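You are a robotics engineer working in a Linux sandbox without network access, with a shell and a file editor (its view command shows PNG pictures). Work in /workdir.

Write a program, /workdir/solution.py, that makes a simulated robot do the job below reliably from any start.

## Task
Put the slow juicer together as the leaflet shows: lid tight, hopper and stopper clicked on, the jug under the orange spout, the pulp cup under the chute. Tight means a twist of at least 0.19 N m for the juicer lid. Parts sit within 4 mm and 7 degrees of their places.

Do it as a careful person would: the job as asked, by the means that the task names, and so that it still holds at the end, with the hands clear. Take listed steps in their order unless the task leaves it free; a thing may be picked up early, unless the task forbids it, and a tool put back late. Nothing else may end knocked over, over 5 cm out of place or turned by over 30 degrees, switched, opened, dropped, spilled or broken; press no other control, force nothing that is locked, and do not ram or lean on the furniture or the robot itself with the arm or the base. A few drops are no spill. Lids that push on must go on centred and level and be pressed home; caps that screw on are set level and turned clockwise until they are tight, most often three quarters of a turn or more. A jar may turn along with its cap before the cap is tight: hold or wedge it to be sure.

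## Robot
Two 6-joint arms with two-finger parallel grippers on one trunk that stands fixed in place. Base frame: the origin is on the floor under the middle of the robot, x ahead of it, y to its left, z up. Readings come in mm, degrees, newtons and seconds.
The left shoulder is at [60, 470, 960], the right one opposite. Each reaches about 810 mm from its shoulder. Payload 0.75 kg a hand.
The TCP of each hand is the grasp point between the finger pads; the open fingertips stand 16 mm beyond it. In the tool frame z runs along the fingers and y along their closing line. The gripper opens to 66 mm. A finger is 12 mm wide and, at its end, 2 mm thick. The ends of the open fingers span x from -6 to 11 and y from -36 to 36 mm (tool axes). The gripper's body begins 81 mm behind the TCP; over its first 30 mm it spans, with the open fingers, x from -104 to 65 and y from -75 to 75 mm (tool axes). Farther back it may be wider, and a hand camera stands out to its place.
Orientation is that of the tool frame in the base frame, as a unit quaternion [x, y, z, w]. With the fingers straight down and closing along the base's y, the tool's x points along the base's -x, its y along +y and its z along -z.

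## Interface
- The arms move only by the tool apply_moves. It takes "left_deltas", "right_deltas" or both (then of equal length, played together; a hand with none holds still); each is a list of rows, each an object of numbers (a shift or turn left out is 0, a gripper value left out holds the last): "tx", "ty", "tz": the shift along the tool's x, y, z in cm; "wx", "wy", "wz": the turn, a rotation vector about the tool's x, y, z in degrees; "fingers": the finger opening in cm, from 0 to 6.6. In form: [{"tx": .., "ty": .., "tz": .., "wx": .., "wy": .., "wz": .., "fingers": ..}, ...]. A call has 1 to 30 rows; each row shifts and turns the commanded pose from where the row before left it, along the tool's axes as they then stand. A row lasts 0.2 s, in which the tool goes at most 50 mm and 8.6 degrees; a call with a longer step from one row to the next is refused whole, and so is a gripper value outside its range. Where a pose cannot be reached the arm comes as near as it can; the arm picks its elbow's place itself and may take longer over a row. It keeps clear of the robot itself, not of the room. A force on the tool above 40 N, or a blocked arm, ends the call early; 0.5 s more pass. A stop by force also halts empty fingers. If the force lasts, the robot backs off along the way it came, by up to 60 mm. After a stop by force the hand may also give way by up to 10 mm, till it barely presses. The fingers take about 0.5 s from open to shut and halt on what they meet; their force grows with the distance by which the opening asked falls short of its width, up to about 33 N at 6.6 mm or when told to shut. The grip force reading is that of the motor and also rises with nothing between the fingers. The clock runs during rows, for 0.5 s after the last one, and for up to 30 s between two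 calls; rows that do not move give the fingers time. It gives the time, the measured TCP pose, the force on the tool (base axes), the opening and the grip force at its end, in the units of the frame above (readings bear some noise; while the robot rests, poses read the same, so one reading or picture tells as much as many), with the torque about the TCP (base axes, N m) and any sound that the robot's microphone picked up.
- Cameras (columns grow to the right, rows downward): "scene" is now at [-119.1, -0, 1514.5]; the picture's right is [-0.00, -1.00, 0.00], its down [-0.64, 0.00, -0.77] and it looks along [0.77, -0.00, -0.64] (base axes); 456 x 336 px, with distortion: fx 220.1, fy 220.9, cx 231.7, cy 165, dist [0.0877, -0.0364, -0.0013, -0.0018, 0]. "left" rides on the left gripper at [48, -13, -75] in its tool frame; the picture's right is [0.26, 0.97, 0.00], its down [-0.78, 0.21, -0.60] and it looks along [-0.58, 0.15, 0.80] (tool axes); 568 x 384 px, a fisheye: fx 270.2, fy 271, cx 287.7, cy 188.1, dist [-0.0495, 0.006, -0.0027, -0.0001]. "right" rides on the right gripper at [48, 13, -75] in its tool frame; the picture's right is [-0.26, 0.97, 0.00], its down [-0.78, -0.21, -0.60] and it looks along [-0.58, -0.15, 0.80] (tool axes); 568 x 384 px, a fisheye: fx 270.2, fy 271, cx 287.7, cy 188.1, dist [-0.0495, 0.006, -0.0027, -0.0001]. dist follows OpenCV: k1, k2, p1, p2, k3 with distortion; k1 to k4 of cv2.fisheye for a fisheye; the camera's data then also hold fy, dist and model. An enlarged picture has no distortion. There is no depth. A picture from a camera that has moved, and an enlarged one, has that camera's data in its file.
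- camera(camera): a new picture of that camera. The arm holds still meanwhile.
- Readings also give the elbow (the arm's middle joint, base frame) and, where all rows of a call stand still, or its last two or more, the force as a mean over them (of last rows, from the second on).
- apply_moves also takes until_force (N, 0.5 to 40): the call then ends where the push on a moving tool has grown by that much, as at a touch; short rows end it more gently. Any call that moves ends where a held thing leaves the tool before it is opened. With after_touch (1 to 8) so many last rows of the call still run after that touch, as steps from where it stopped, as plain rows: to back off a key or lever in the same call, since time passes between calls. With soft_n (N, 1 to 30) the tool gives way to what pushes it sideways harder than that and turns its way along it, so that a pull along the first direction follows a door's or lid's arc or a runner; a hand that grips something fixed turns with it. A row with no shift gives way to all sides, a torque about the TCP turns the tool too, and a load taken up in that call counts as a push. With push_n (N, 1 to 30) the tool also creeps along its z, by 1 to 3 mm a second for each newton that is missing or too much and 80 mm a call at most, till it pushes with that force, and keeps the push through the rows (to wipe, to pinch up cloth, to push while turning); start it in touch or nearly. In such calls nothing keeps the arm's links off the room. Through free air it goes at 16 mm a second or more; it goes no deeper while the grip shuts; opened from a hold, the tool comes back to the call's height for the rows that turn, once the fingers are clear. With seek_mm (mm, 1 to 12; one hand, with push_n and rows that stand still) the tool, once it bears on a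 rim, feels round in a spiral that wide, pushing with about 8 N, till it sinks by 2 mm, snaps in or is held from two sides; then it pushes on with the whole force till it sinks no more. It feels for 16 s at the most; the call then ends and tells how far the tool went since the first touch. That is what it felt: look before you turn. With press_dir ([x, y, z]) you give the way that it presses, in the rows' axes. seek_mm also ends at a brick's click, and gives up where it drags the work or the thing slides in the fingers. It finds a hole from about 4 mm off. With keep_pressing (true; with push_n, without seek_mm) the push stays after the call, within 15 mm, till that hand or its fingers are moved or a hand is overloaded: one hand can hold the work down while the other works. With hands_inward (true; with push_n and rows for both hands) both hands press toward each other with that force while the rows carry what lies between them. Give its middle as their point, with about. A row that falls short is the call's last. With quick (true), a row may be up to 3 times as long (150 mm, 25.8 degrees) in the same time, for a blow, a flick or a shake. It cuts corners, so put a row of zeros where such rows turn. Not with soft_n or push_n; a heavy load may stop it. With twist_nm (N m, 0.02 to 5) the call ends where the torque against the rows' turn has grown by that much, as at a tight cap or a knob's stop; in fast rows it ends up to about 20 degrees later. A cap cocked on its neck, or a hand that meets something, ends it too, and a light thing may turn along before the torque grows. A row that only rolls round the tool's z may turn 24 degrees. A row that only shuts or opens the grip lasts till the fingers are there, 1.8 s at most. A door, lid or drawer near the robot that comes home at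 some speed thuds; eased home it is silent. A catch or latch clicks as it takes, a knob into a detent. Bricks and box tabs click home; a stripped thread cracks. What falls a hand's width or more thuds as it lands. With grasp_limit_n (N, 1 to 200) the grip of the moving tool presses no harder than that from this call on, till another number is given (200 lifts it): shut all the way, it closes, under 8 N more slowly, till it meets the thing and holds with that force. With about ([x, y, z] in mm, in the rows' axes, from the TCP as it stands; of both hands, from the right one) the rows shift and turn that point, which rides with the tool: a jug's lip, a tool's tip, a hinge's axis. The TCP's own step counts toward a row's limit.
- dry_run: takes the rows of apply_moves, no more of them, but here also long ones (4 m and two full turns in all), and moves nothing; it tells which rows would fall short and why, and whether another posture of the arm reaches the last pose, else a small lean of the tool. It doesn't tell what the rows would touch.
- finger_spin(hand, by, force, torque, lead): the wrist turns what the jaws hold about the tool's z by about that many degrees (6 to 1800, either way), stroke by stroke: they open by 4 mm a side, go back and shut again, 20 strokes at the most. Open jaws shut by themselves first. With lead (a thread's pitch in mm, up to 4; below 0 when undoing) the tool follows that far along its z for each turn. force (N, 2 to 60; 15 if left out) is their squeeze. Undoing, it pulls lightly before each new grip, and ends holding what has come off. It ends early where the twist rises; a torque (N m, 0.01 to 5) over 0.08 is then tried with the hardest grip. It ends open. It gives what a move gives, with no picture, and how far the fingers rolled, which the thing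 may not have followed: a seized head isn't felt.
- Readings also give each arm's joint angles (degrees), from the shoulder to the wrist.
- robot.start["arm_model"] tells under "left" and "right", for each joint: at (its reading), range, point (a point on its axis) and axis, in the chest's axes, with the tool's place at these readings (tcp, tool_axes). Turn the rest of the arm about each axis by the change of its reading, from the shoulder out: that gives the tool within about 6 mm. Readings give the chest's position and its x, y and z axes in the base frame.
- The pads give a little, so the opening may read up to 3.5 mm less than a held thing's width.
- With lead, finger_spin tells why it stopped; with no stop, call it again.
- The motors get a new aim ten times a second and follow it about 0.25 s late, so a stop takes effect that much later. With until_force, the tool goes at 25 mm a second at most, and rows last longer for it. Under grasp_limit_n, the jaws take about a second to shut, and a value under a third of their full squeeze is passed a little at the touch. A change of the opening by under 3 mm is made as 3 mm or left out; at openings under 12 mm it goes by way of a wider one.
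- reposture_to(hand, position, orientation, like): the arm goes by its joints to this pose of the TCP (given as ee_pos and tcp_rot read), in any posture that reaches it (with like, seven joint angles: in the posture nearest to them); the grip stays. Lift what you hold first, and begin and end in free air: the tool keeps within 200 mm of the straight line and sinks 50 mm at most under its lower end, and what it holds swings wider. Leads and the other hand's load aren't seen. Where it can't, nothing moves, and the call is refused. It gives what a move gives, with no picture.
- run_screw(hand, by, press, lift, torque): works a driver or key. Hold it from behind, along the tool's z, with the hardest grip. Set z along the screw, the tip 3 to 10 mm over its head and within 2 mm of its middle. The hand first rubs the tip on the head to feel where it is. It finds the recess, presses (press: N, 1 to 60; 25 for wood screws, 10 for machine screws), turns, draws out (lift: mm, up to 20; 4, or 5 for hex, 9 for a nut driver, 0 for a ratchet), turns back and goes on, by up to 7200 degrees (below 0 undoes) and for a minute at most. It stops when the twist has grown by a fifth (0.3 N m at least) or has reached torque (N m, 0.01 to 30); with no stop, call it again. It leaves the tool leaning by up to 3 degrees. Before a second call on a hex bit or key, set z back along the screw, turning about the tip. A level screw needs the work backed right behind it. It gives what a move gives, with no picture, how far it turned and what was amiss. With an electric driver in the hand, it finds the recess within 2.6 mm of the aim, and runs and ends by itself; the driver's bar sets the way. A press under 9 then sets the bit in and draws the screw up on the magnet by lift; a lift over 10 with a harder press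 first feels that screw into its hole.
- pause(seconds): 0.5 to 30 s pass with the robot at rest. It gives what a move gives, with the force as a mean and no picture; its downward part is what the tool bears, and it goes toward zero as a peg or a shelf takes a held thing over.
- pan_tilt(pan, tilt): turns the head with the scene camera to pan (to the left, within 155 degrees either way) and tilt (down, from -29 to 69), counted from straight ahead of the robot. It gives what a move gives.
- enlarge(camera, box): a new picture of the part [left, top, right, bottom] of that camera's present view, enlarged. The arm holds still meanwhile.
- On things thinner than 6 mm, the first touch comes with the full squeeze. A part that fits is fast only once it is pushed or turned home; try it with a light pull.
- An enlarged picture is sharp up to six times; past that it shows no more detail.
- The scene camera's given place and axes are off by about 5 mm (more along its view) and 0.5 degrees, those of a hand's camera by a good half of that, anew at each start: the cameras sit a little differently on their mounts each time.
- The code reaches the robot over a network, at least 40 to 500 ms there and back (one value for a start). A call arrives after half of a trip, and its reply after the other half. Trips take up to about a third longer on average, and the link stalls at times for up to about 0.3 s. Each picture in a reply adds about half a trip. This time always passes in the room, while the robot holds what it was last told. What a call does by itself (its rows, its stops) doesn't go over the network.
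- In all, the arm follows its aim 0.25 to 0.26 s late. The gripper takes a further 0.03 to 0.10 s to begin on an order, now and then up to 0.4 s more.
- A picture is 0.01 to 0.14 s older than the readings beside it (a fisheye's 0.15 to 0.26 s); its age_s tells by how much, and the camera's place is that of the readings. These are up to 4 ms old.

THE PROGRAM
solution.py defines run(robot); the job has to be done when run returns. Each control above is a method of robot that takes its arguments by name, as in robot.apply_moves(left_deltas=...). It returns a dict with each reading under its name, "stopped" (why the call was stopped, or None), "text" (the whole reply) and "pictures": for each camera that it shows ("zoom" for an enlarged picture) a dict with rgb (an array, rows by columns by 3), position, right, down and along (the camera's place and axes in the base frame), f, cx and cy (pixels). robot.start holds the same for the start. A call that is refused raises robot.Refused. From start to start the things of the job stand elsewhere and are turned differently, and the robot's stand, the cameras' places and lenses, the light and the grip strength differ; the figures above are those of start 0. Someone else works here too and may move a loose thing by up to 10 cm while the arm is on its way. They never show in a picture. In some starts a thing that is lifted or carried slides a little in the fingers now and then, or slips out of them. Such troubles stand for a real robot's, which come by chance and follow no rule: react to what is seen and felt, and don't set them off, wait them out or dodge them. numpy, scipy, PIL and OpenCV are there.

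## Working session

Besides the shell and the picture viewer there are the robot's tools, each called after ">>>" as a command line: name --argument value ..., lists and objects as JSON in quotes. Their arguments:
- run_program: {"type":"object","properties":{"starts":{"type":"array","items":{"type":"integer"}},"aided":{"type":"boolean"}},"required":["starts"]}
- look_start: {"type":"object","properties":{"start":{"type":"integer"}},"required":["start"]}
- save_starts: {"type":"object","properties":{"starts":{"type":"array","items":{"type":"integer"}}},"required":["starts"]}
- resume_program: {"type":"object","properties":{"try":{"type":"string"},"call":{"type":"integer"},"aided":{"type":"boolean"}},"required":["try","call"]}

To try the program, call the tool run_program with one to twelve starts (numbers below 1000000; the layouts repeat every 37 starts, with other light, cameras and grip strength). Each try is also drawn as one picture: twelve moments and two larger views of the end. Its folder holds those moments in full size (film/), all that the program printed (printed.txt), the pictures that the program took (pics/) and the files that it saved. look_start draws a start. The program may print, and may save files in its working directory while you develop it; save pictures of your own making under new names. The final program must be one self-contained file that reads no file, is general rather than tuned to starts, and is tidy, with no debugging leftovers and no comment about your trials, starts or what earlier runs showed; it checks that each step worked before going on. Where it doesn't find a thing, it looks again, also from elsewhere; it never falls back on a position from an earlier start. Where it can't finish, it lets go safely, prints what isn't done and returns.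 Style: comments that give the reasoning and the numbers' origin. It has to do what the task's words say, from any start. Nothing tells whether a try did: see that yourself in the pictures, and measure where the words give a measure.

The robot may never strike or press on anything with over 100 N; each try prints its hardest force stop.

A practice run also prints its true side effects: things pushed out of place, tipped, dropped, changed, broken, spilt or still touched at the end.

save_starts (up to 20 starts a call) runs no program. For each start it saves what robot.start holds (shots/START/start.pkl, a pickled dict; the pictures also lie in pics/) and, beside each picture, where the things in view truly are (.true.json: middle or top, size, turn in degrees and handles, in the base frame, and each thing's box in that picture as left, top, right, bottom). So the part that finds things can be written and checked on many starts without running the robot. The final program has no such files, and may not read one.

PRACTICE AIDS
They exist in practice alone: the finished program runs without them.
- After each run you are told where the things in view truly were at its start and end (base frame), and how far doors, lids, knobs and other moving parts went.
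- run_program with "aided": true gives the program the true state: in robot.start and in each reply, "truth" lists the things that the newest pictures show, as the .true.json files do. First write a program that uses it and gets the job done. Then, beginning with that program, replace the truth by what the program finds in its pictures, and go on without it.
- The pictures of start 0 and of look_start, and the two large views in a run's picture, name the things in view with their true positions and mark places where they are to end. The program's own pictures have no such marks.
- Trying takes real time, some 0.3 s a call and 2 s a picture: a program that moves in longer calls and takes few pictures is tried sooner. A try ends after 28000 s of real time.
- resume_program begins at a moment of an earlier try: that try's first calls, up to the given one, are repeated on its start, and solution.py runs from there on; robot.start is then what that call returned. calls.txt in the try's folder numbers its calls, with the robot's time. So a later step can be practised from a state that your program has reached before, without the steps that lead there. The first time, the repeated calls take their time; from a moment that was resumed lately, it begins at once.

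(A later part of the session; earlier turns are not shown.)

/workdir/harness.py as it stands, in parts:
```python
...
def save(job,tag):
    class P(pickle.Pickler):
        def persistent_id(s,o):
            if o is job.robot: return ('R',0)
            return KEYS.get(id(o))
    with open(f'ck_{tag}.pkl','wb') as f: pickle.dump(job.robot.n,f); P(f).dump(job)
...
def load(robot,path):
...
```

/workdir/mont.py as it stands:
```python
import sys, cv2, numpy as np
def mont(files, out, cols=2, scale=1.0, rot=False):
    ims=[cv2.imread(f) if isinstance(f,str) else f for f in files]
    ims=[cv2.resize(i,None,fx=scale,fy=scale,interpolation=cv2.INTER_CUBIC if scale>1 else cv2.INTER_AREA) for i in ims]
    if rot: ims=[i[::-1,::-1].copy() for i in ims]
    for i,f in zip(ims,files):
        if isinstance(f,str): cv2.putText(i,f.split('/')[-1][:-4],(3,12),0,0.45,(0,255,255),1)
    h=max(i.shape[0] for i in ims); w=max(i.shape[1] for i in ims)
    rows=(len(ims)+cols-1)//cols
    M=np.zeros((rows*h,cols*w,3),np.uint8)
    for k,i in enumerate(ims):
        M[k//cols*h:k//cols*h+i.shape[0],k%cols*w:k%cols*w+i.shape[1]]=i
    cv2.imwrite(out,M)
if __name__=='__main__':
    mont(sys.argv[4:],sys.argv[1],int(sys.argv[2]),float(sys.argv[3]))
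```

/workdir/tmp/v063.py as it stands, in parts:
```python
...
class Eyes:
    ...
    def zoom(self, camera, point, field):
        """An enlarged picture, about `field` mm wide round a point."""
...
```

>>> run_program --starts '[116,114,89,90,92,95,98,106]' --aided false

```text
start 116: the program ran to its end; ended at 1430 s after 853 calls; force stops 0; side effects: none; picture: runs/063_start116/film.png
truly, at the start (base frame, mm): juice jug middle [455.0, -301.0, 803.0], turned 125.0 degrees; froth sieve middle [401.0, -101.0, 772.0], turned -133.0 degrees; pulp cup middle [538.0, 409.0, 807.0], turned 167.0 degrees; juicer bowl middle [654.0, 69.0, 796.0], turned -90.0 degrees; wiper cage middle [654.0, 265.0, 788.0], turned -90.0 degrees; juicer strainer middle [676.0, 445.0, 791.0], turned 35.0 degrees; juicer auger middle [543.0, 305.0, 794.0], turned -178.0 degrees; juicer pusher middle [416.0, 403.0, 807.0], turned -87.0 degrees; spout stopper middle [425.0, 482.0, 759.0], turned -159.0 degrees; juicer lid middle [654.0, -145.0, 794.0], turned -90.0 degrees; juicer hopper middle [602.0, -372.0, 770.0], turned 130.0 degrees; juicer motor middle [471.0, 70.0, 838.0], turned -90.0 degrees; long bamboo board middle [556.0, 70.0, 751.0], turned -90.0 degrees
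truly, at the end (base frame, mm): juice jug middle [454.0, -43.0, 803.0], turned -89.0 degrees; froth sieve middle [469.0, -43.0, 844.0], turned -131.0 degrees; pulp cup middle [471.0, 180.0, 807.0], turned 142.0 degrees; juicer bowl middle [471.0, 64.0, 921.0], turned -90.0 degrees; wiper cage middle [470.0, 71.0, 921.0], turned -90.0 degrees; juicer strainer middle [472.0, 70.0, 924.0], turned 3.0 degrees; juicer pusher middle [471.0, 70.0, 1021.0], turned 154.0 degrees; spout stopper middle [471.0, -35.0, 906.0], turned -83.0 degrees; juicer lid middle [471.0, 70.0, 983.0], turned 55.0 degrees; juicer hopper middle [471.0, 70.0, 1031.0], turned -126.0 degrees
Trying again: the jug is not where it was.
Trying again: the right hand cannot reach.
The juicer is put together.

start 114: the program ran to its end; ended at 1254 s after 794 calls; force stops 0; side effects: none; picture: runs/063_start114/film.png
truly, at the start (base frame, mm): juice jug middle [366.0, -404.0, 798.0], turned -62.0 degrees; froth sieve middle [329.0, -175.0, 772.0], turned -13.0 degrees; pulp cup middle [337.0, 392.0, 807.0], turned 170.0 degrees; juicer bowl middle [554.0, 19.0, 796.0], turned -90.0 degrees; wiper cage middle [554.0, 215.0, 788.0], turned -90.0 degrees; juicer strainer middle [566.0, 400.0, 791.0], turned 11.0 degrees; juicer auger middle [426.0, 242.0, 794.0], turned -90.0 degrees; juicer pusher middle [328.0, 242.0, 807.0], turned -90.0 degrees; spout stopper middle [560.0, 309.0, 771.0], turned 102.0 degrees; juicer lid middle [530.0, -190.0, 794.0], turned -98.0 degrees; juicer hopper middle [570.0, -359.0, 782.0], turned -3.0 degrees; juicer motor middle [371.0, 20.0, 838.0], turned -90.0 degrees; long bamboo board middle [456.0, 20.0, 751.0], turned -90.0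 degrees
truly, at the end (base frame, mm): juice jug middle [354.0, -93.0, 803.0], turned -90.0 degrees; froth sieve middle [371.0, -92.0, 844.0], turned -13.0 degrees; pulp cup middle [370.0, 131.0, 807.0], turned 151.0 degrees; juicer bowl middle [371.0, 13.0, 921.0], turned -90.0 degrees; wiper cage middle [372.0, 21.0, 921.0], turned -91.0 degrees; juicer strainer middle [372.0, 19.0, 924.0], turned -38.0 degrees; juicer pusher middle [372.0, 20.0, 1021.0], turned -136.0 degrees; spout stopper middle [370.0, -85.0, 906.0], turned 4.0 degrees; juicer lid middle [371.0, 20.0, 983.0], turned 15.0 degrees; juicer hopper middle [371.0, 20.0, 1031.0], turned 58.0 degrees
The juicer is put together.

start 89: the program ran to its end; ended at 1576 s after 833 calls; force stops 0; side effects: none; picture: runs/063_start89/film.png
truly, at the start (base frame, mm): juice jug middle [302.0, -310.0, 803.0], turned 1.0 degrees; froth sieve middle [295.0, -101.0, 772.0], turned -103.0 degrees; pulp cup middle [359.0, 453.0, 807.0], turned 41.0 degrees; juicer bowl middle [554.0, 69.0, 796.0], turned -90.0 degrees; wiper cage middle [554.0, 265.0, 788.0], turned -90.0 degrees; juicer strainer middle [570.0, 437.0, 791.0], turned 99.0 degrees; juicer auger middle [452.0, 295.0, 794.0], turned -176.0 degrees; juicer pusher middle [328.0, 292.0, 807.0], turned -90.0 degrees; spout stopper middle [353.0, 367.0, 771.0], turned 34.0 degrees; juicer lid middle [554.0, -145.0, 794.0], turned -90.0 degrees; juicer hopper middle [509.0, -345.0, 778.0], turned 146.0 degrees; juicer motor middle [371.0, 70.0, 838.0], turned -90.0 degrees; long bamboo board middle [456.0, 70.0, 751.0], turned -90.0 degrees
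truly, at the end (base frame, mm): juice jug middle [355.0, -43.0, 803.0], turned -90.0 degrees; froth sieve middle [371.0, -43.0, 844.0], turned -102.0 degrees; pulp cup middle [371.0, 181.0, 807.0], turned 13.0 degrees; juicer bowl middle [370.0, 65.0, 921.0], turned -91.0 degrees; wiper cage middle [371.0, 71.0, 921.0], turned -88.0 degrees; juicer strainer middle [371.0, 73.0, 924.0], turned 53.0 degrees; juicer pusher middle [371.0, 72.0, 1021.0], turned -90.0 degrees; spout stopper middle [369.0, -34.0, 906.0], turned 94.0 degrees; juicer lid middle [370.0, 71.0, 983.0], turned 8.0 degrees; juicer hopper middle [370.0, 71.0, 1031.0], turned -79.0 degrees
The juicer is put together.

start 90: the program ran to its end; ended at 1478 s after 909 calls; force stops 0; side effects: none; picture: runs/063_start90/film.png
truly, at the start (base frame, mm): juice jug middle [408.0, -395.0, 803.0], turned 89.0 degrees; froth sieve middle [381.0, -195.0, 772.0], turned -68.0 degrees; pulp cup middle [352.0, 312.0, 807.0], turned -122.0 degrees; juicer bowl middle [604.0, -31.0, 796.0], turned -90.0 degrees; wiper cage middle [604.0, 165.0, 788.0], turned -90.0 degrees; juicer strainer middle [693.0, 328.0, 788.0], turned -176.0 degrees; juicer auger middle [476.0, 192.0, 794.0], turned -90.0 degrees; juicer pusher middle [377.0, 203.0, 807.0], turned 98.0 degrees; spout stopper middle [515.0, 383.0, 759.0], turned 22.0 degrees; juicer lid middle [604.0, -245.0, 794.0], turned -90.0 degrees; juicer hopper middle [646.0, -372.0, 782.0], turned 3.0 degrees; juicer motor middle [421.0, -30.0, 838.0], turned -90.0 degrees; long bamboo board middle [506.0, -30.0, 751.0], turned -90.0 degrees
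truly, at the end (base frame, mm): juice jug middle [405.0, -142.0, 803.0], turned -92.0 degrees; froth sieve middle [420.0, -143.0, 844.0], turned -39.0 degrees; pulp cup middle [422.0, 79.0, 807.0], turned -137.0 degrees; juicer bowl middle [420.0, -37.0, 921.0], turned -90.0 degrees; wiper cage middle [420.0, -30.0, 921.0], turned -89.0 degrees; juicer strainer middle [420.0, -30.0, 924.0], turned 153.0 degrees; juicer pusher middle [421.0, -31.0, 1021.0], turned -171.0 degrees; spout stopper middle [419.0, -135.0, 906.0], turned -53.0 degrees; juicer lid middle [420.0, -30.0, 983.0], turned -14.0 degrees; juicer hopper middle [420.0, -30.0, 1031.0], turned 49.0 degrees
The juicer is put together.

start 92: the program ran to its end; ended at 1397 s after 986 calls; force stops 0; side effects: none; picture: runs/063_start92/film.png
truly, at the start (base frame, mm): juice jug middle [308.0, -322.0, 803.0], turned -56.0 degrees; froth sieve middle [349.0, -188.0, 772.0], turned 89.0 degrees; pulp cup middle [328.0, 396.0, 807.0], turned 17.0 degrees; juicer bowl middle [554.0, 19.0, 796.0], turned -90.0 degrees; wiper cage middle [554.0, 215.0, 788.0], turned -90.0 degrees; juicer strainer middle [550.0, 455.0, 785.0], turned -69.0 degrees; juicer auger middle [426.0, 242.0, 794.0], turned -90.0 degrees; juicer pusher middle [294.0, 257.0, 807.0], turned 104.0 degrees; spout stopper middle [457.0, 321.0, 771.0], turned 17.0 degrees; juicer lid middle [554.0, -195.0, 794.0], turned -90.0 degrees; juicer hopper middle [586.0, -351.0, 782.0], turned -149.0 degrees; juicer motor middle [371.0, 20.0, 838.0], turned -90.0 degrees; long bamboo board middle [456.0, 20.0, 751.0], turned -90.0 degrees
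truly, at the end (base frame, mm): juice jug middle [355.0, -93.0, 803.0], turned -91.0 degrees; froth sieve middle [370.0, -93.0, 844.0], turned 102.0 degrees; pulp cup middle [369.0, 130.0, 807.0], turned 0.0 degrees; juicer bowl middle [371.0, 14.0, 921.0], turned -90.0 degrees; wiper cage middle [371.0, 22.0, 921.0], turned -90.0 degrees; juicer strainer middle [371.0, 21.0, 924.0], turned -142.0 degrees; juicer pusher middle [370.0, 21.0, 1021.0], turned 165.0 degrees; spout stopper middle [371.0, -84.0, 906.0], turned 16.0 degrees; juicer lid middle [371.0, 21.0, 983.0], turned 40.0 degrees; juicer hopper middle [371.0, 21.0, 1031.0], turned -118.0 degrees
Trying again: the auger slipped out of the fingers.
The juicer is put together.

start 95: the program ran to its end; ended at 1579 s after 890 calls; force stops 0; side effects: none; picture: runs/063_start95/film.png
truly, at the start (base frame, mm): juice jug middle [367.0, -367.0, 803.0], turned -31.0 degrees; froth sieve middle [323.0, -197.0, 772.0], turned 7.0 degrees; pulp cup middle [337.0, 397.0, 807.0], turned 72.0 degrees; juicer bowl middle [554.0, 19.0, 796.0], turned -90.0 degrees; wiper cage middle [554.0, 215.0, 788.0], turned -90.0 degrees; juicer strainer middle [643.0, 396.0, 786.0], turned 114.0 degrees; juicer auger middle [410.0, 251.0, 794.0], turned 13.0 degrees; juicer pusher middle [328.0, 242.0, 807.0], turned -90.0 degrees; spout stopper middle [408.0, 447.0, 759.0], turned -87.0 degrees; juicer lid middle [554.0, -195.0, 794.0], turned -90.0 degrees; juicer hopper middle [515.0, -410.0, 770.0], turned -65.0 degrees; juicer motor middle [371.0, 20.0, 838.0], turned -90.0 degrees; long bamboo board middle [456.0, 20.0, 751.0], turned -90.0 degrees
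truly, at the end (base frame, mm): juice jug middle [354.0, -94.0, 803.0], turned -89.0 degrees; froth sieve middle [370.0, -94.0, 844.0], turned 7.0 degrees; pulp cup middle [371.0, 130.0, 807.0], turned 57.0 degrees; juicer bowl middle [370.0, 15.0, 921.0], turned -90.0 degrees; wiper cage middle [371.0, 22.0, 921.0], turned -90.0 degrees; juicer strainer middle [370.0, 23.0, 924.0], turned 57.0 degrees; juicer pusher middle [370.0, 22.0, 1021.0], turned -149.0 degrees; spout stopper middle [370.0, -84.0, 906.0], turned -86.0 degrees; juicer lid middle [370.0, 21.0, 983.0], turned 26.0 degrees; juicer hopper middle [370.0, 21.0, 1031.0], turned 54.0 degrees
The juicer is put together.

start 98: the program ran to its end; ended at 1387 s after 889 calls; force stops 1, the hardest at 40 N; side effects: none; picture: runs/063_start98/film.png
truly, at the start (base frame, mm): juice jug middle [382.0, -360.0, 803.0], turned 87.0 degrees; froth sieve middle [406.0, -198.0, 772.0], turned -90.0 degrees; pulp cup middle [314.0, 383.0, 807.0], turned 7.0 degrees; juicer bowl middle [554.0, 19.0, 796.0], turned -90.0 degrees; wiper cage middle [554.0, 215.0, 788.0], turned -90.0 degrees; juicer strainer middle [578.0, 390.0, 791.0], turned -143.0 degrees; juicer auger middle [440.0, 267.0, 794.0], turned -173.0 degrees; juicer pusher middle [310.0, 266.0, 807.0], turned 89.0 degrees; spout stopper middle [433.0, 408.0, 771.0], turned -53.0 degrees; juicer lid middle [554.0, -195.0, 794.0], turned -90.0 degrees; juicer hopper middle [590.0, -353.0, 782.0], turned 127.0 degrees; juicer motor middle [371.0, 20.0, 838.0], turned -90.0 degrees; long bamboo board middle [456.0, 20.0, 751.0], turned -90.0 degrees
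truly, at the end (base frame, mm): juice jug middle [354.0, -94.0, 803.0], turned -88.0 degrees; froth sieve middle [371.0, -93.0, 844.0], turned -73.0 degrees; pulp cup middle [369.0, 131.0, 807.0], turned -9.0 degrees; juicer bowl middle [371.0, 14.0, 921.0], turned -90.0 degrees; wiper cage middle [370.0, 20.0, 921.0], turned -90.0 degrees; juicer strainer middle [370.0, 19.0, 924.0], turned 172.0 degrees; juicer pusher middle [370.0, 20.0, 1021.0], turned -15.0 degrees; spout stopper middle [371.0, -85.0, 906.0], turned -39.0 degrees; juicer lid middle [371.0, 20.0, 983.0], turned 46.0 degrees; juicer hopper middle [371.0, 20.0, 1031.0], turned 156.0 degrees
Trying again: the auger slipped out of the fingers.
The juicer is put together.

start 106: the program ran to its end; ended at 1464 s after 978 calls; force stops 1, the hardest at 40 N; side effects: none; picture: runs/063_start106/film.png
truly, at the start (base frame, mm): juice jug middle [324.0, -356.0, 803.0], turned -102.0 degrees; froth sieve middle [352.0, -246.0, 772.0], turned 95.0 degrees; pulp cup middle [353.0, 405.0, 801.0], turned -66.0 degrees; juicer bowl middle [554.0, -31.0, 796.0], turned -90.0 degrees; wiper cage middle [554.0, 165.0, 788.0], turned -90.0 degrees; juicer strainer middle [588.0, 350.0, 791.0], turned -111.0 degrees; juicer auger middle [426.0, 192.0, 794.0], turned -90.0 degrees; juicer pusher middle [353.0, 282.0, 807.0], turned -28.0 degrees; spout stopper middle [446.0, 271.0, 771.0], turned 115.0 degrees; juicer lid middle [503.0, -241.0, 794.0], turned 89.0 degrees; juicer hopper middle [521.0, -429.0, 782.0], turned -101.0 degrees; juicer motor middle [371.0, -30.0, 838.0], turned -90.0 degrees; long bamboo board middle [456.0, -30.0, 751.0], turned -90.0 degrees
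truly, at the end (base frame, mm): juice jug middle [354.0, -143.0, 803.0], turned -89.0 degrees; froth sieve middle [371.0, -143.0, 844.0], turned 96.0 degrees; pulp cup middle [370.0, 80.0, 807.0], turned -113.0 degrees; juicer bowl middle [371.0, -35.0, 921.0], turned -90.0 degrees; wiper cage middle [372.0, -29.0, 921.0], turned -91.0 degrees; juicer strainer middle [370.0, -30.0, 924.0], turned -153.0 degrees; juicer pusher middle [371.0, -30.0, 1021.0], turned 47.0 degrees; spout stopper middle [371.0, -134.0, 906.0], turned -141.0 degrees; juicer lid middle [371.0, -29.0, 983.0], turned -138.0 degrees; juicer hopper middle [371.0, -29.0, 1031.0], turned -58.0 degrees
Trying again: the bowl slipped out of the fingers.
Trying again: the bowl is not where it was.
Trying again: the auger slipped out of the fingers.
The juicer is put together.
```

```bash
cd /workdir; python3 - <<'E'
import glob,re,json,os,cv2,numpy as np
from mont import mont
for d in sorted(glob.glob('runs/063_*')):
    L=[l.split() for l in open(d+'/calls.txt')]
    t=[float(l[1]) for l in L]; k=''.join(l[3][0] for l in L)
    out=[]
    for m in re.finditer('(?=cee(a{6,7})(c|a))',k):
        i=m.start()+3
        du=[t[j]-t[j-1] for j in range(i,i+6)]
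        if 2.4<du[1]<3.8 and du[3]<1.45 and 1.4<du[4]<2.2: out.append((i+3,round(du[2],1)))
    print(d[5:],out, 'repost',[i+1 for i,c in enumerate(k) if c=='r'], [l for l in L if len(l)>4][:3])
ims=[]
for s,(a,b) in ((98,(0.52,0.72)),(106,(0.55,0.75))):
    P=f'/workdir/runs/063_start{s}/pics/'
    sc=[]
    for f in sorted(glob.glob(P+'*zoom.json'),key=lambda f:int(os.path.basename(f).split('_')[0])):
        j=json.load(open(f))
        if j['position'][2]>1400 and j['f']>1000 and int(os.path.basename(f).split('_')[0])>20: sc.append(f[:-4]+'png')
    sc=sc[int(a*len(sc)):int(b*len(sc))]
    ims+=[sc[int(i)] for i in np.linspace(0,len(sc)-1,18)]
mont(ims,'tmp/m63.jpg',6,0.56)
E
```

```text
063_start106 [(739, 6.5), (748, 7.2), (757, 9.6), (766, 1.6), (775, 1.6)] repost [2, 4, 247, 463, 605, 784] []
063_start114 [(594, 7.3), (603, 10.8), (612, 7.0), (621, 1.1)] repost [2, 4, 631] []
063_start116 [(605, 7.7), (614, 7.7), (623, 9.4), (632, 1.1), (641, 1.3)] repost [2, 4, 651] []
063_start89 [(648, 8.8), (657, 6.8), (666, 9.3), (675, 1.6)] repost [2, 4, 684] []
063_start90 [(708, 6.5), (717, 6.5), (726, 7.7), (735, 1.4), (744, 1.3)] repost [2, 4, 753] []
063_start92 [(787, 9.2), (796, 10.0), (805, 5.3), (814, 1.2)] repost [2, 4, 639, 824] []
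063_start95 [(676, 8.7), (685, 6.6), (694, 7.1), (703, 2.0), (712, 1.4)] repost [2, 4, 722] []
063_start98 [(692, 8.9), (719, 1.1)] repost [2, 4, 390, 533, 729] []
```

View /workdir/tmp/m63.jpg

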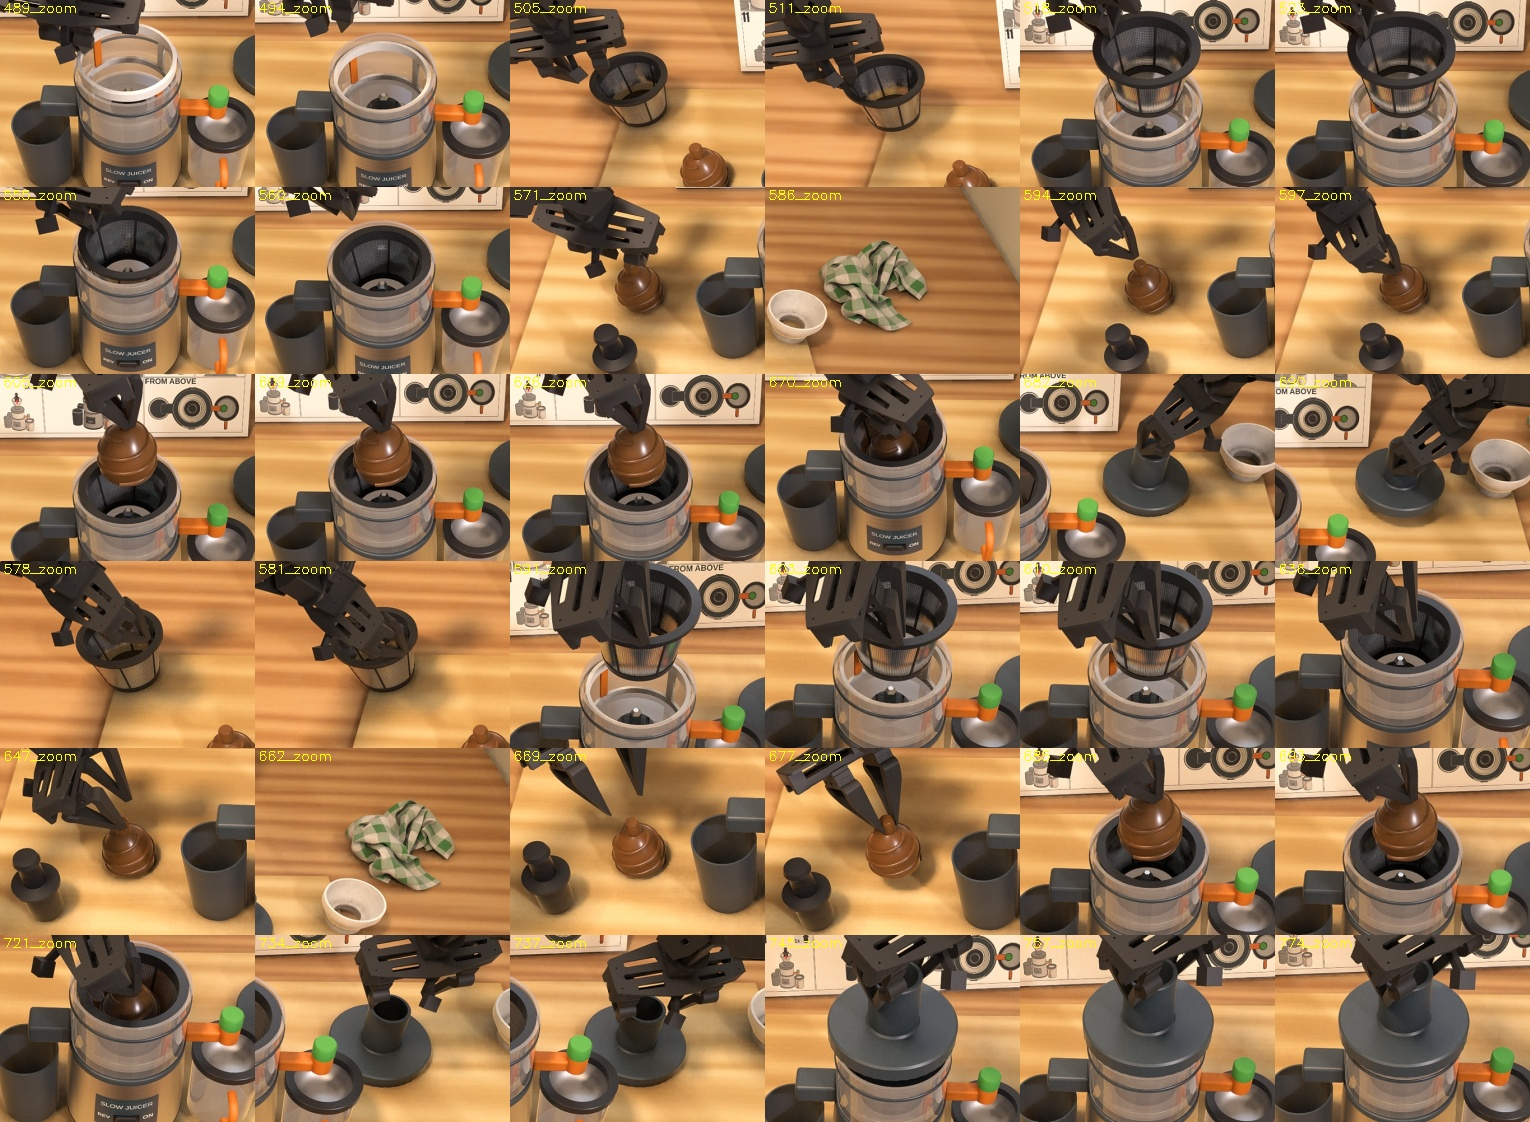

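```bash
cd /workdir && python3 - <<'E'
import glob,re,json,os,cv2,numpy as np
from mont import mont
ims=[]
for s,n in ((98,390),(106,463)):
    d=f'runs/063_start{s}'
    L=[l.split() for l in open(d+'/calls.txt')]
    t=[float(l[1]) for l in L]
    print(s,' '.join(f'{i+1}{L[i][3][0]}{t[i]-t[i-1]:.1f}' for i in range(n-50,n+2)))
    # pictures in order of the calls that took them
    shots=[i+1 for i,l in enumerate(L) if l[3] in('camera','enlarge')]
    fs=sorted([f for f in glob.glob(d+'/pics/*.json') if not os.path.basename(f).startswith('000')],key=lambda f:int(os.path.basename(f).split('_')[0]))
    print(len(shots),len(fs))
    sel=[(c,f) for c,f in zip(shots,fs) if n-55<c<n and 'zoom' in f and json.load(open(f))['position'][2]>1400]
    for c,f in sel[-6:]:
        im=cv2.imread(f[:-4]+'png'); cv2.putText(im,f'{s} call {c}',(3,20),0,0.7,(0,255,255),2); ims.append(im)
mont(ims,'tmp/m63b.jpg',6,0.56)
E
cmp solution.py tmp/v063.py
```

```text
98 341e0.2 342e0.2 343a3.2 344a3.3 345c0.2 346e0.2 347e0.2 348a4.1 349c0.2 350e0.2 351e0.2 352a3.4 353a1.7 354a1.7 355a1.6 356a1.7 357c0.1 358e0.2 359e0.3 360a3.1 361a1.7 362a1.7 363a1.6 364a1.6 365c0.2 366e0.2 367e0.2 368a3.3 369a1.6 370a1.7 371a1.3 372a1.4 373a1.9 374a2.0 375a2.5 376a2.6 377a3.1 378a2.3 379c0.1 380e0.3 381e0.2 382a2.4 383a1.6 384a2.3 385c0.1 386e0.2 387a6.8 388a1.5 389a5.2 390r0.9 391a1.6 392a1.5
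374 374
106 414a3.2 415c0.0 416e0.2 417e0.1 418a3.1 419a6.7 420c0.1 421e0.2 422e0.1 423a3.1 424c0.1 425e0.1 426e0.2 427a3.0 428a1.6 429a1.6 430a1.6 431c0.1 432e0.1 433e0.1 434a3.1 435a1.6 436a1.6 437a1.7 438a1.6 439c0.1 440e0.2 441e0.1 442a2.7 443a1.6 444a1.6 445a1.0 446a1.4 447a1.6 448a2.0 449a2.2 450a2.6 451a3.2 452c0.1 453e0.2 454e0.1 455a1.9 456a1.4 457a3.0 458c0.1 459e0.1 460a6.9 461a1.4 462a5.0 463r0.9 464a1.6 465a1.4
415 415
```

View /workdir/tmp/m63b.jpg

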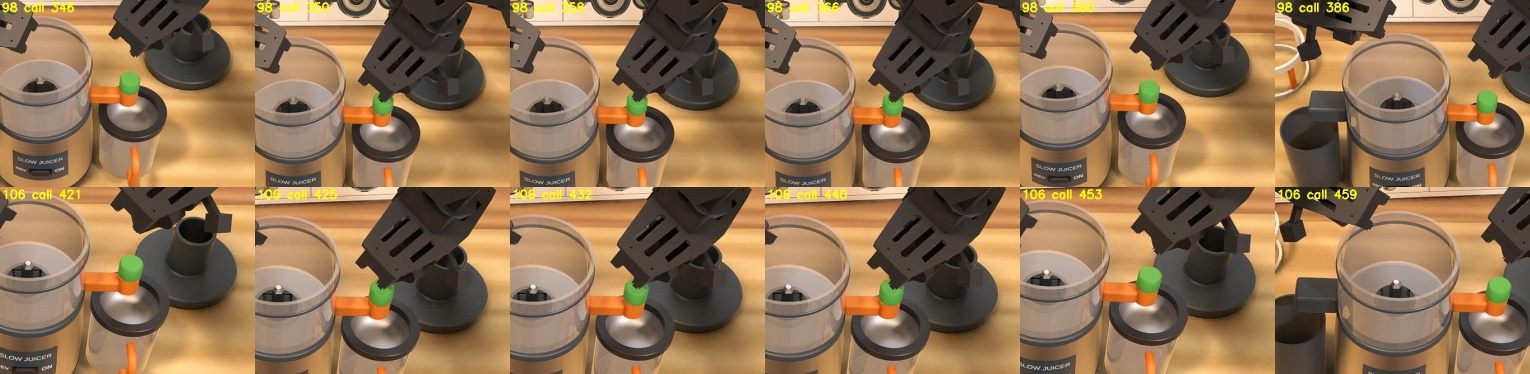

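>>> run_program --starts '[110,66,173]' --aided false

```text
start 110: the program ran to its end; ended at 1452 s after 982 calls; force stops 0; side effects: none; picture: runs/064_start110/film.png
truly, at the start (base frame, mm): juice jug middle [372.0, -347.0, 803.0], turned -53.0 degrees; froth sieve middle [450.0, -158.0, 772.0], turned 22.0 degrees; pulp cup middle [363.0, 416.0, 807.0], turned -143.0 degrees; juicer bowl middle [604.0, 19.0, 796.0], turned -90.0 degrees; wiper cage middle [604.0, 215.0, 788.0], turned -90.0 degrees; juicer strainer middle [561.0, 454.0, 785.0], turned 36.0 degrees; juicer auger middle [476.0, 242.0, 794.0], turned -90.0 degrees; juicer pusher middle [378.0, 242.0, 807.0], turned -90.0 degrees; spout stopper middle [445.0, 397.0, 771.0], turned 27.0 degrees; juicer lid middle [604.0, -195.0, 794.0], turned -90.0 degrees; juicer hopper middle [590.0, -343.0, 782.0], turned -20.0 degrees; juicer motor middle [421.0, 20.0, 838.0], turned -90.0 degrees; long bamboo board middle [506.0, 20.0, 751.0], turned -90.0 degrees
truly, at the end (base frame, mm): juice jug middle [405.0, -93.0, 803.0], turned -89.0 degrees; froth sieve middle [420.0, -93.0, 844.0], turned 8.0 degrees; pulp cup middle [421.0, 130.0, 807.0], turned 171.0 degrees; juicer bowl middle [421.0, 14.0, 921.0], turned -90.0 degrees; wiper cage middle [420.0, 20.0, 921.0], turned -90.0 degrees; juicer strainer middle [421.0, 21.0, 924.0], turned -37.0 degrees; juicer pusher middle [421.0, 20.0, 1021.0], turned 1.0 degrees; spout stopper middle [422.0, -85.0, 906.0], turned -62.0 degrees; juicer lid middle [421.0, 20.0, 983.0], turned 28.0 degrees; juicer hopper middle [421.0, 20.0, 1031.0], turned 102.0 degrees
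Trying again: the sieve is not where it was.
The juicer is put together.

start 66: the program ran to its end; ended at 1283 s after 577 calls; force stops 0; side effects: none; picture: runs/064_start66/film.png
truly, at the start (base frame, mm): juice jug middle [354.0, -362.0, 803.0], turned -24.0 degrees; froth sieve middle [461.0, -161.0, 772.0], turned 45.0 degrees; pulp cup middle [385.0, 416.0, 807.0], turned -1.0 degrees; juicer bowl middle [604.0, 19.0, 796.0], turned -90.0 degrees; wiper cage middle [604.0, 215.0, 788.0], turned -90.0 degrees; juicer strainer middle [650.0, 345.0, 791.0], turned 2.0 degrees; juicer auger middle [476.0, 242.0, 794.0], turned -90.0 degrees; juicer pusher middle [378.0, 242.0, 807.0], turned -90.0 degrees; spout stopper middle [609.0, 447.0, 759.0], turned -79.0 degrees; juicer lid middle [604.0, -195.0, 794.0], turned -90.0 degrees; juicer hopper middle [545.0, -371.0, 782.0], turned 14.0 degrees; juicer motor middle [421.0, 20.0, 838.0], turned -90.0 degrees; long bamboo board middle [506.0, 20.0, 751.0], turned -90.0 degrees
truly, at the end (base frame, mm): juice jug middle [405.0, -93.0, 803.0], turned -90.0 degrees; froth sieve middle [422.0, -92.0, 844.0], turned 45.0 degrees; pulp cup middle [421.0, 129.0, 807.0], turned -33.0 degrees; juicer bowl middle [597.0, 55.0, 827.0], turned -91.0 degrees; wiper cage middle [604.0, 216.0, 788.0], turned -90.0 degrees; juicer strainer middle [650.0, 345.0, 791.0], turned 2.0 degrees; juicer auger middle [476.0, 242.0, 794.0], turned -90.0 degrees; juicer pusher middle [378.0, 242.0, 807.0], turned -90.0 degrees; spout stopper middle [609.0, 447.0, 759.0], turned -79.0 degrees; juicer lid middle [604.0, -195.0, 794.0], turned -90.0 degrees; juicer hopper middle [545.0, -371.0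, 782.0], turned 14.0 degrees
Trying again: the bowl slipped out of the fingers.
Trying again: the bowl is not to be found.
Trying again: the bowl is not to be found.
Trying again: the bowl is not to be found.
Trying again: the bowl is not to be found.
Trying again: the bowl is not to be found.
Trying again: the bowl is not to be found.
Trying again: the bowl is not to be found.
Trying again: the bowl is not to be found.
Not done: bowl, stopper, cage, strainer, auger, lid, hopper, pusher.

start 173: the program ran to its end; ended at 1311 s after 848 calls; force stops 0; side effects: none; picture: runs/064_start173/film.png
truly, at the start (base frame, mm): juice jug middle [448.0, -373.0, 796.0], turned -87.0 degrees; froth sieve middle [378.0, -124.0, 772.0], turned 59.0 degrees; pulp cup middle [412.0, 452.0, 807.0], turned 176.0 degrees; juicer bowl middle [604.0, 69.0, 796.0], turned -90.0 degrees; wiper cage middle [604.0, 265.0, 788.0], turned -90.0 degrees; juicer strainer middle [586.0, 440.0, 791.0], turned -65.0 degrees; juicer auger middle [476.0, 292.0, 794.0], turned -90.0 degrees; juicer pusher middle [350.0, 332.0, 807.0], turned -104.0 degrees; spout stopper middle [331.0, 516.0, 759.0], turned 127.0 degrees; juicer lid middle [604.0, -145.0, 794.0], turned -90.0 degrees; juicer hopper middle [635.0, -277.0, 782.0], turned -85.0 degrees; juicer motor middle [421.0, 70.0, 838.0], turned -90.0 degrees; long bamboo board middle [506.0, 70.0, 751.0], turned -90.0 degrees
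truly, at the end (base frame, mm): juice jug middle [406.0, -43.0, 803.0], turned -91.0 degrees; froth sieve middle [422.0, -43.0, 844.0], turned 61.0 degrees; pulp cup middle [421.0, 181.0, 807.0], turned 133.0 degrees; juicer bowl middle [420.0, 64.0, 921.0], turned -91.0 degrees; wiper cage middle [419.0, 71.0, 921.0], turned -91.0 degrees; juicer strainer middle [419.0, 70.0, 924.0], turned -110.0 degrees; juicer pusher middle [420.0, 70.0, 1021.0], turned -90.0 degrees; spout stopper middle [419.0, -35.0, 906.0], turned 85.0 degrees; juicer lid middle [420.0, 70.0, 983.0], turned 32.0 degrees; juicer hopper middle [420.0, 70.0, 1031.0], turned 8.0 degrees
The juicer is put together.
```

View /workdir/runs/064_start66/film.png

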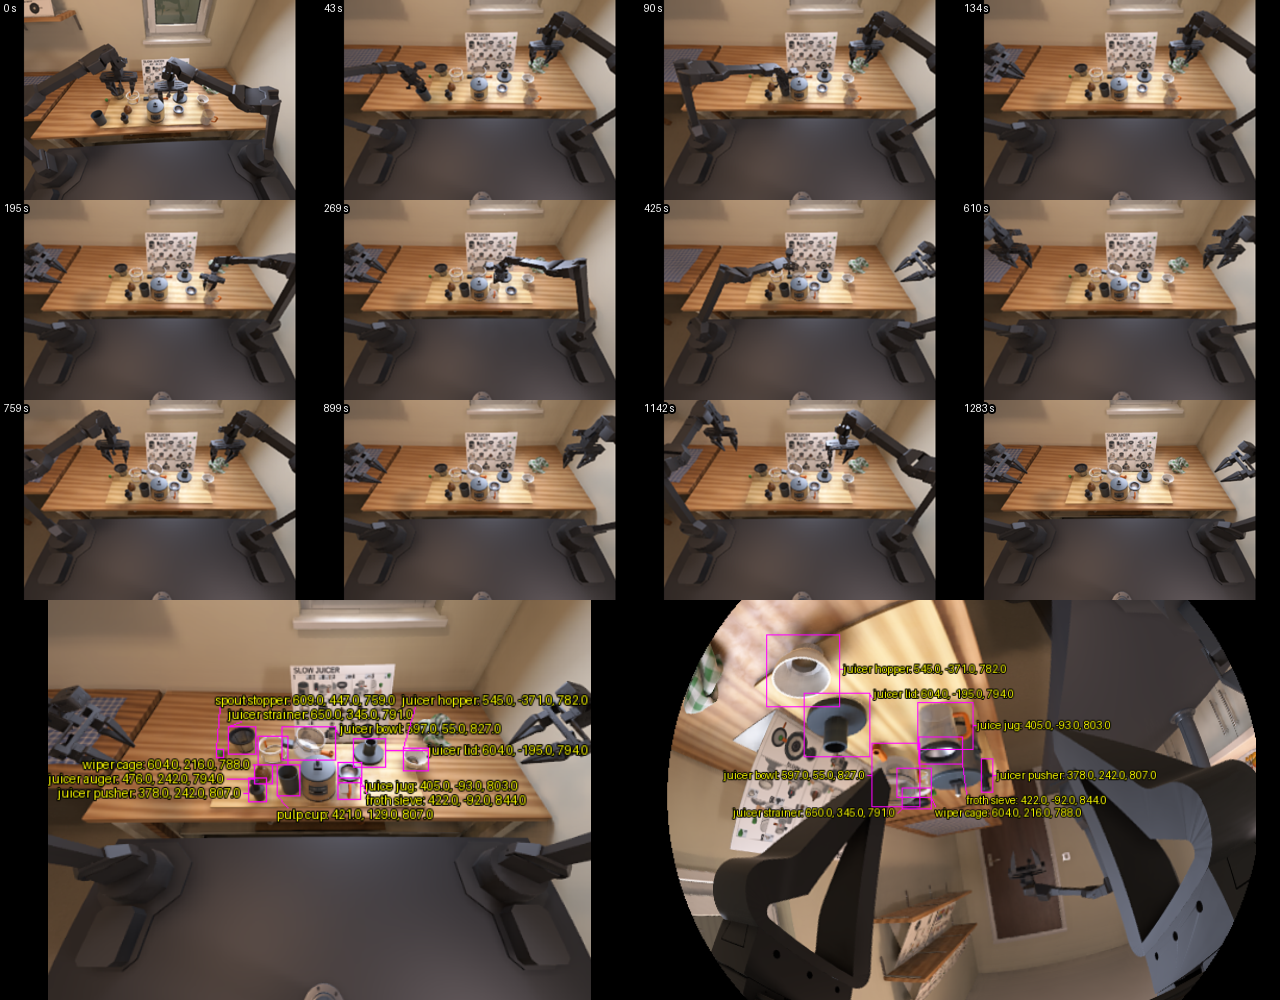

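```bash
cd /workdir && cmp solution.py runs/064_start173/solution.py && cmp solution.py runs/063_start116/solution.py && echo "file in place is the tested one"; grep -nE "^(import|from) " solution.py; python3 -c "
from PIL import Image; import glob
f=sorted(glob.glob('runs/064_start66/film/*.png'))[-1]; im=Image.open(f); w,h=im.size
im.crop((int(w*.3),int(h*.22),int(w*.68),int(h*.58))).resize((900,533),Image.LANCZOS).save('tmp/m66.png')"
```

```text
file in place is the tested one
9:import functools
10:import itertools
11:from dataclasses import dataclass
13:import cv2
14:import numpy as np
15:from scipy.spatial import ConvexHull
16:from scipy.spatial.transform import Rotation
```

View /workdir/tmp/m66.png

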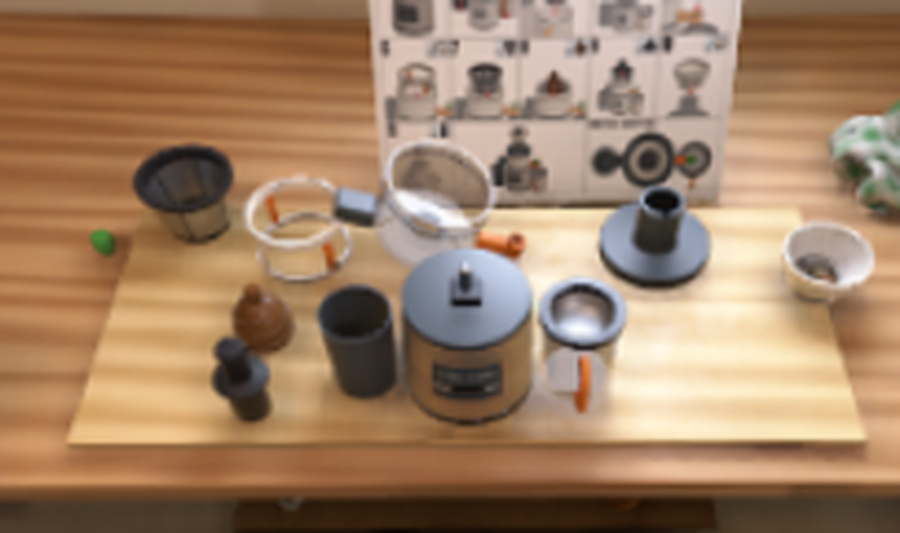

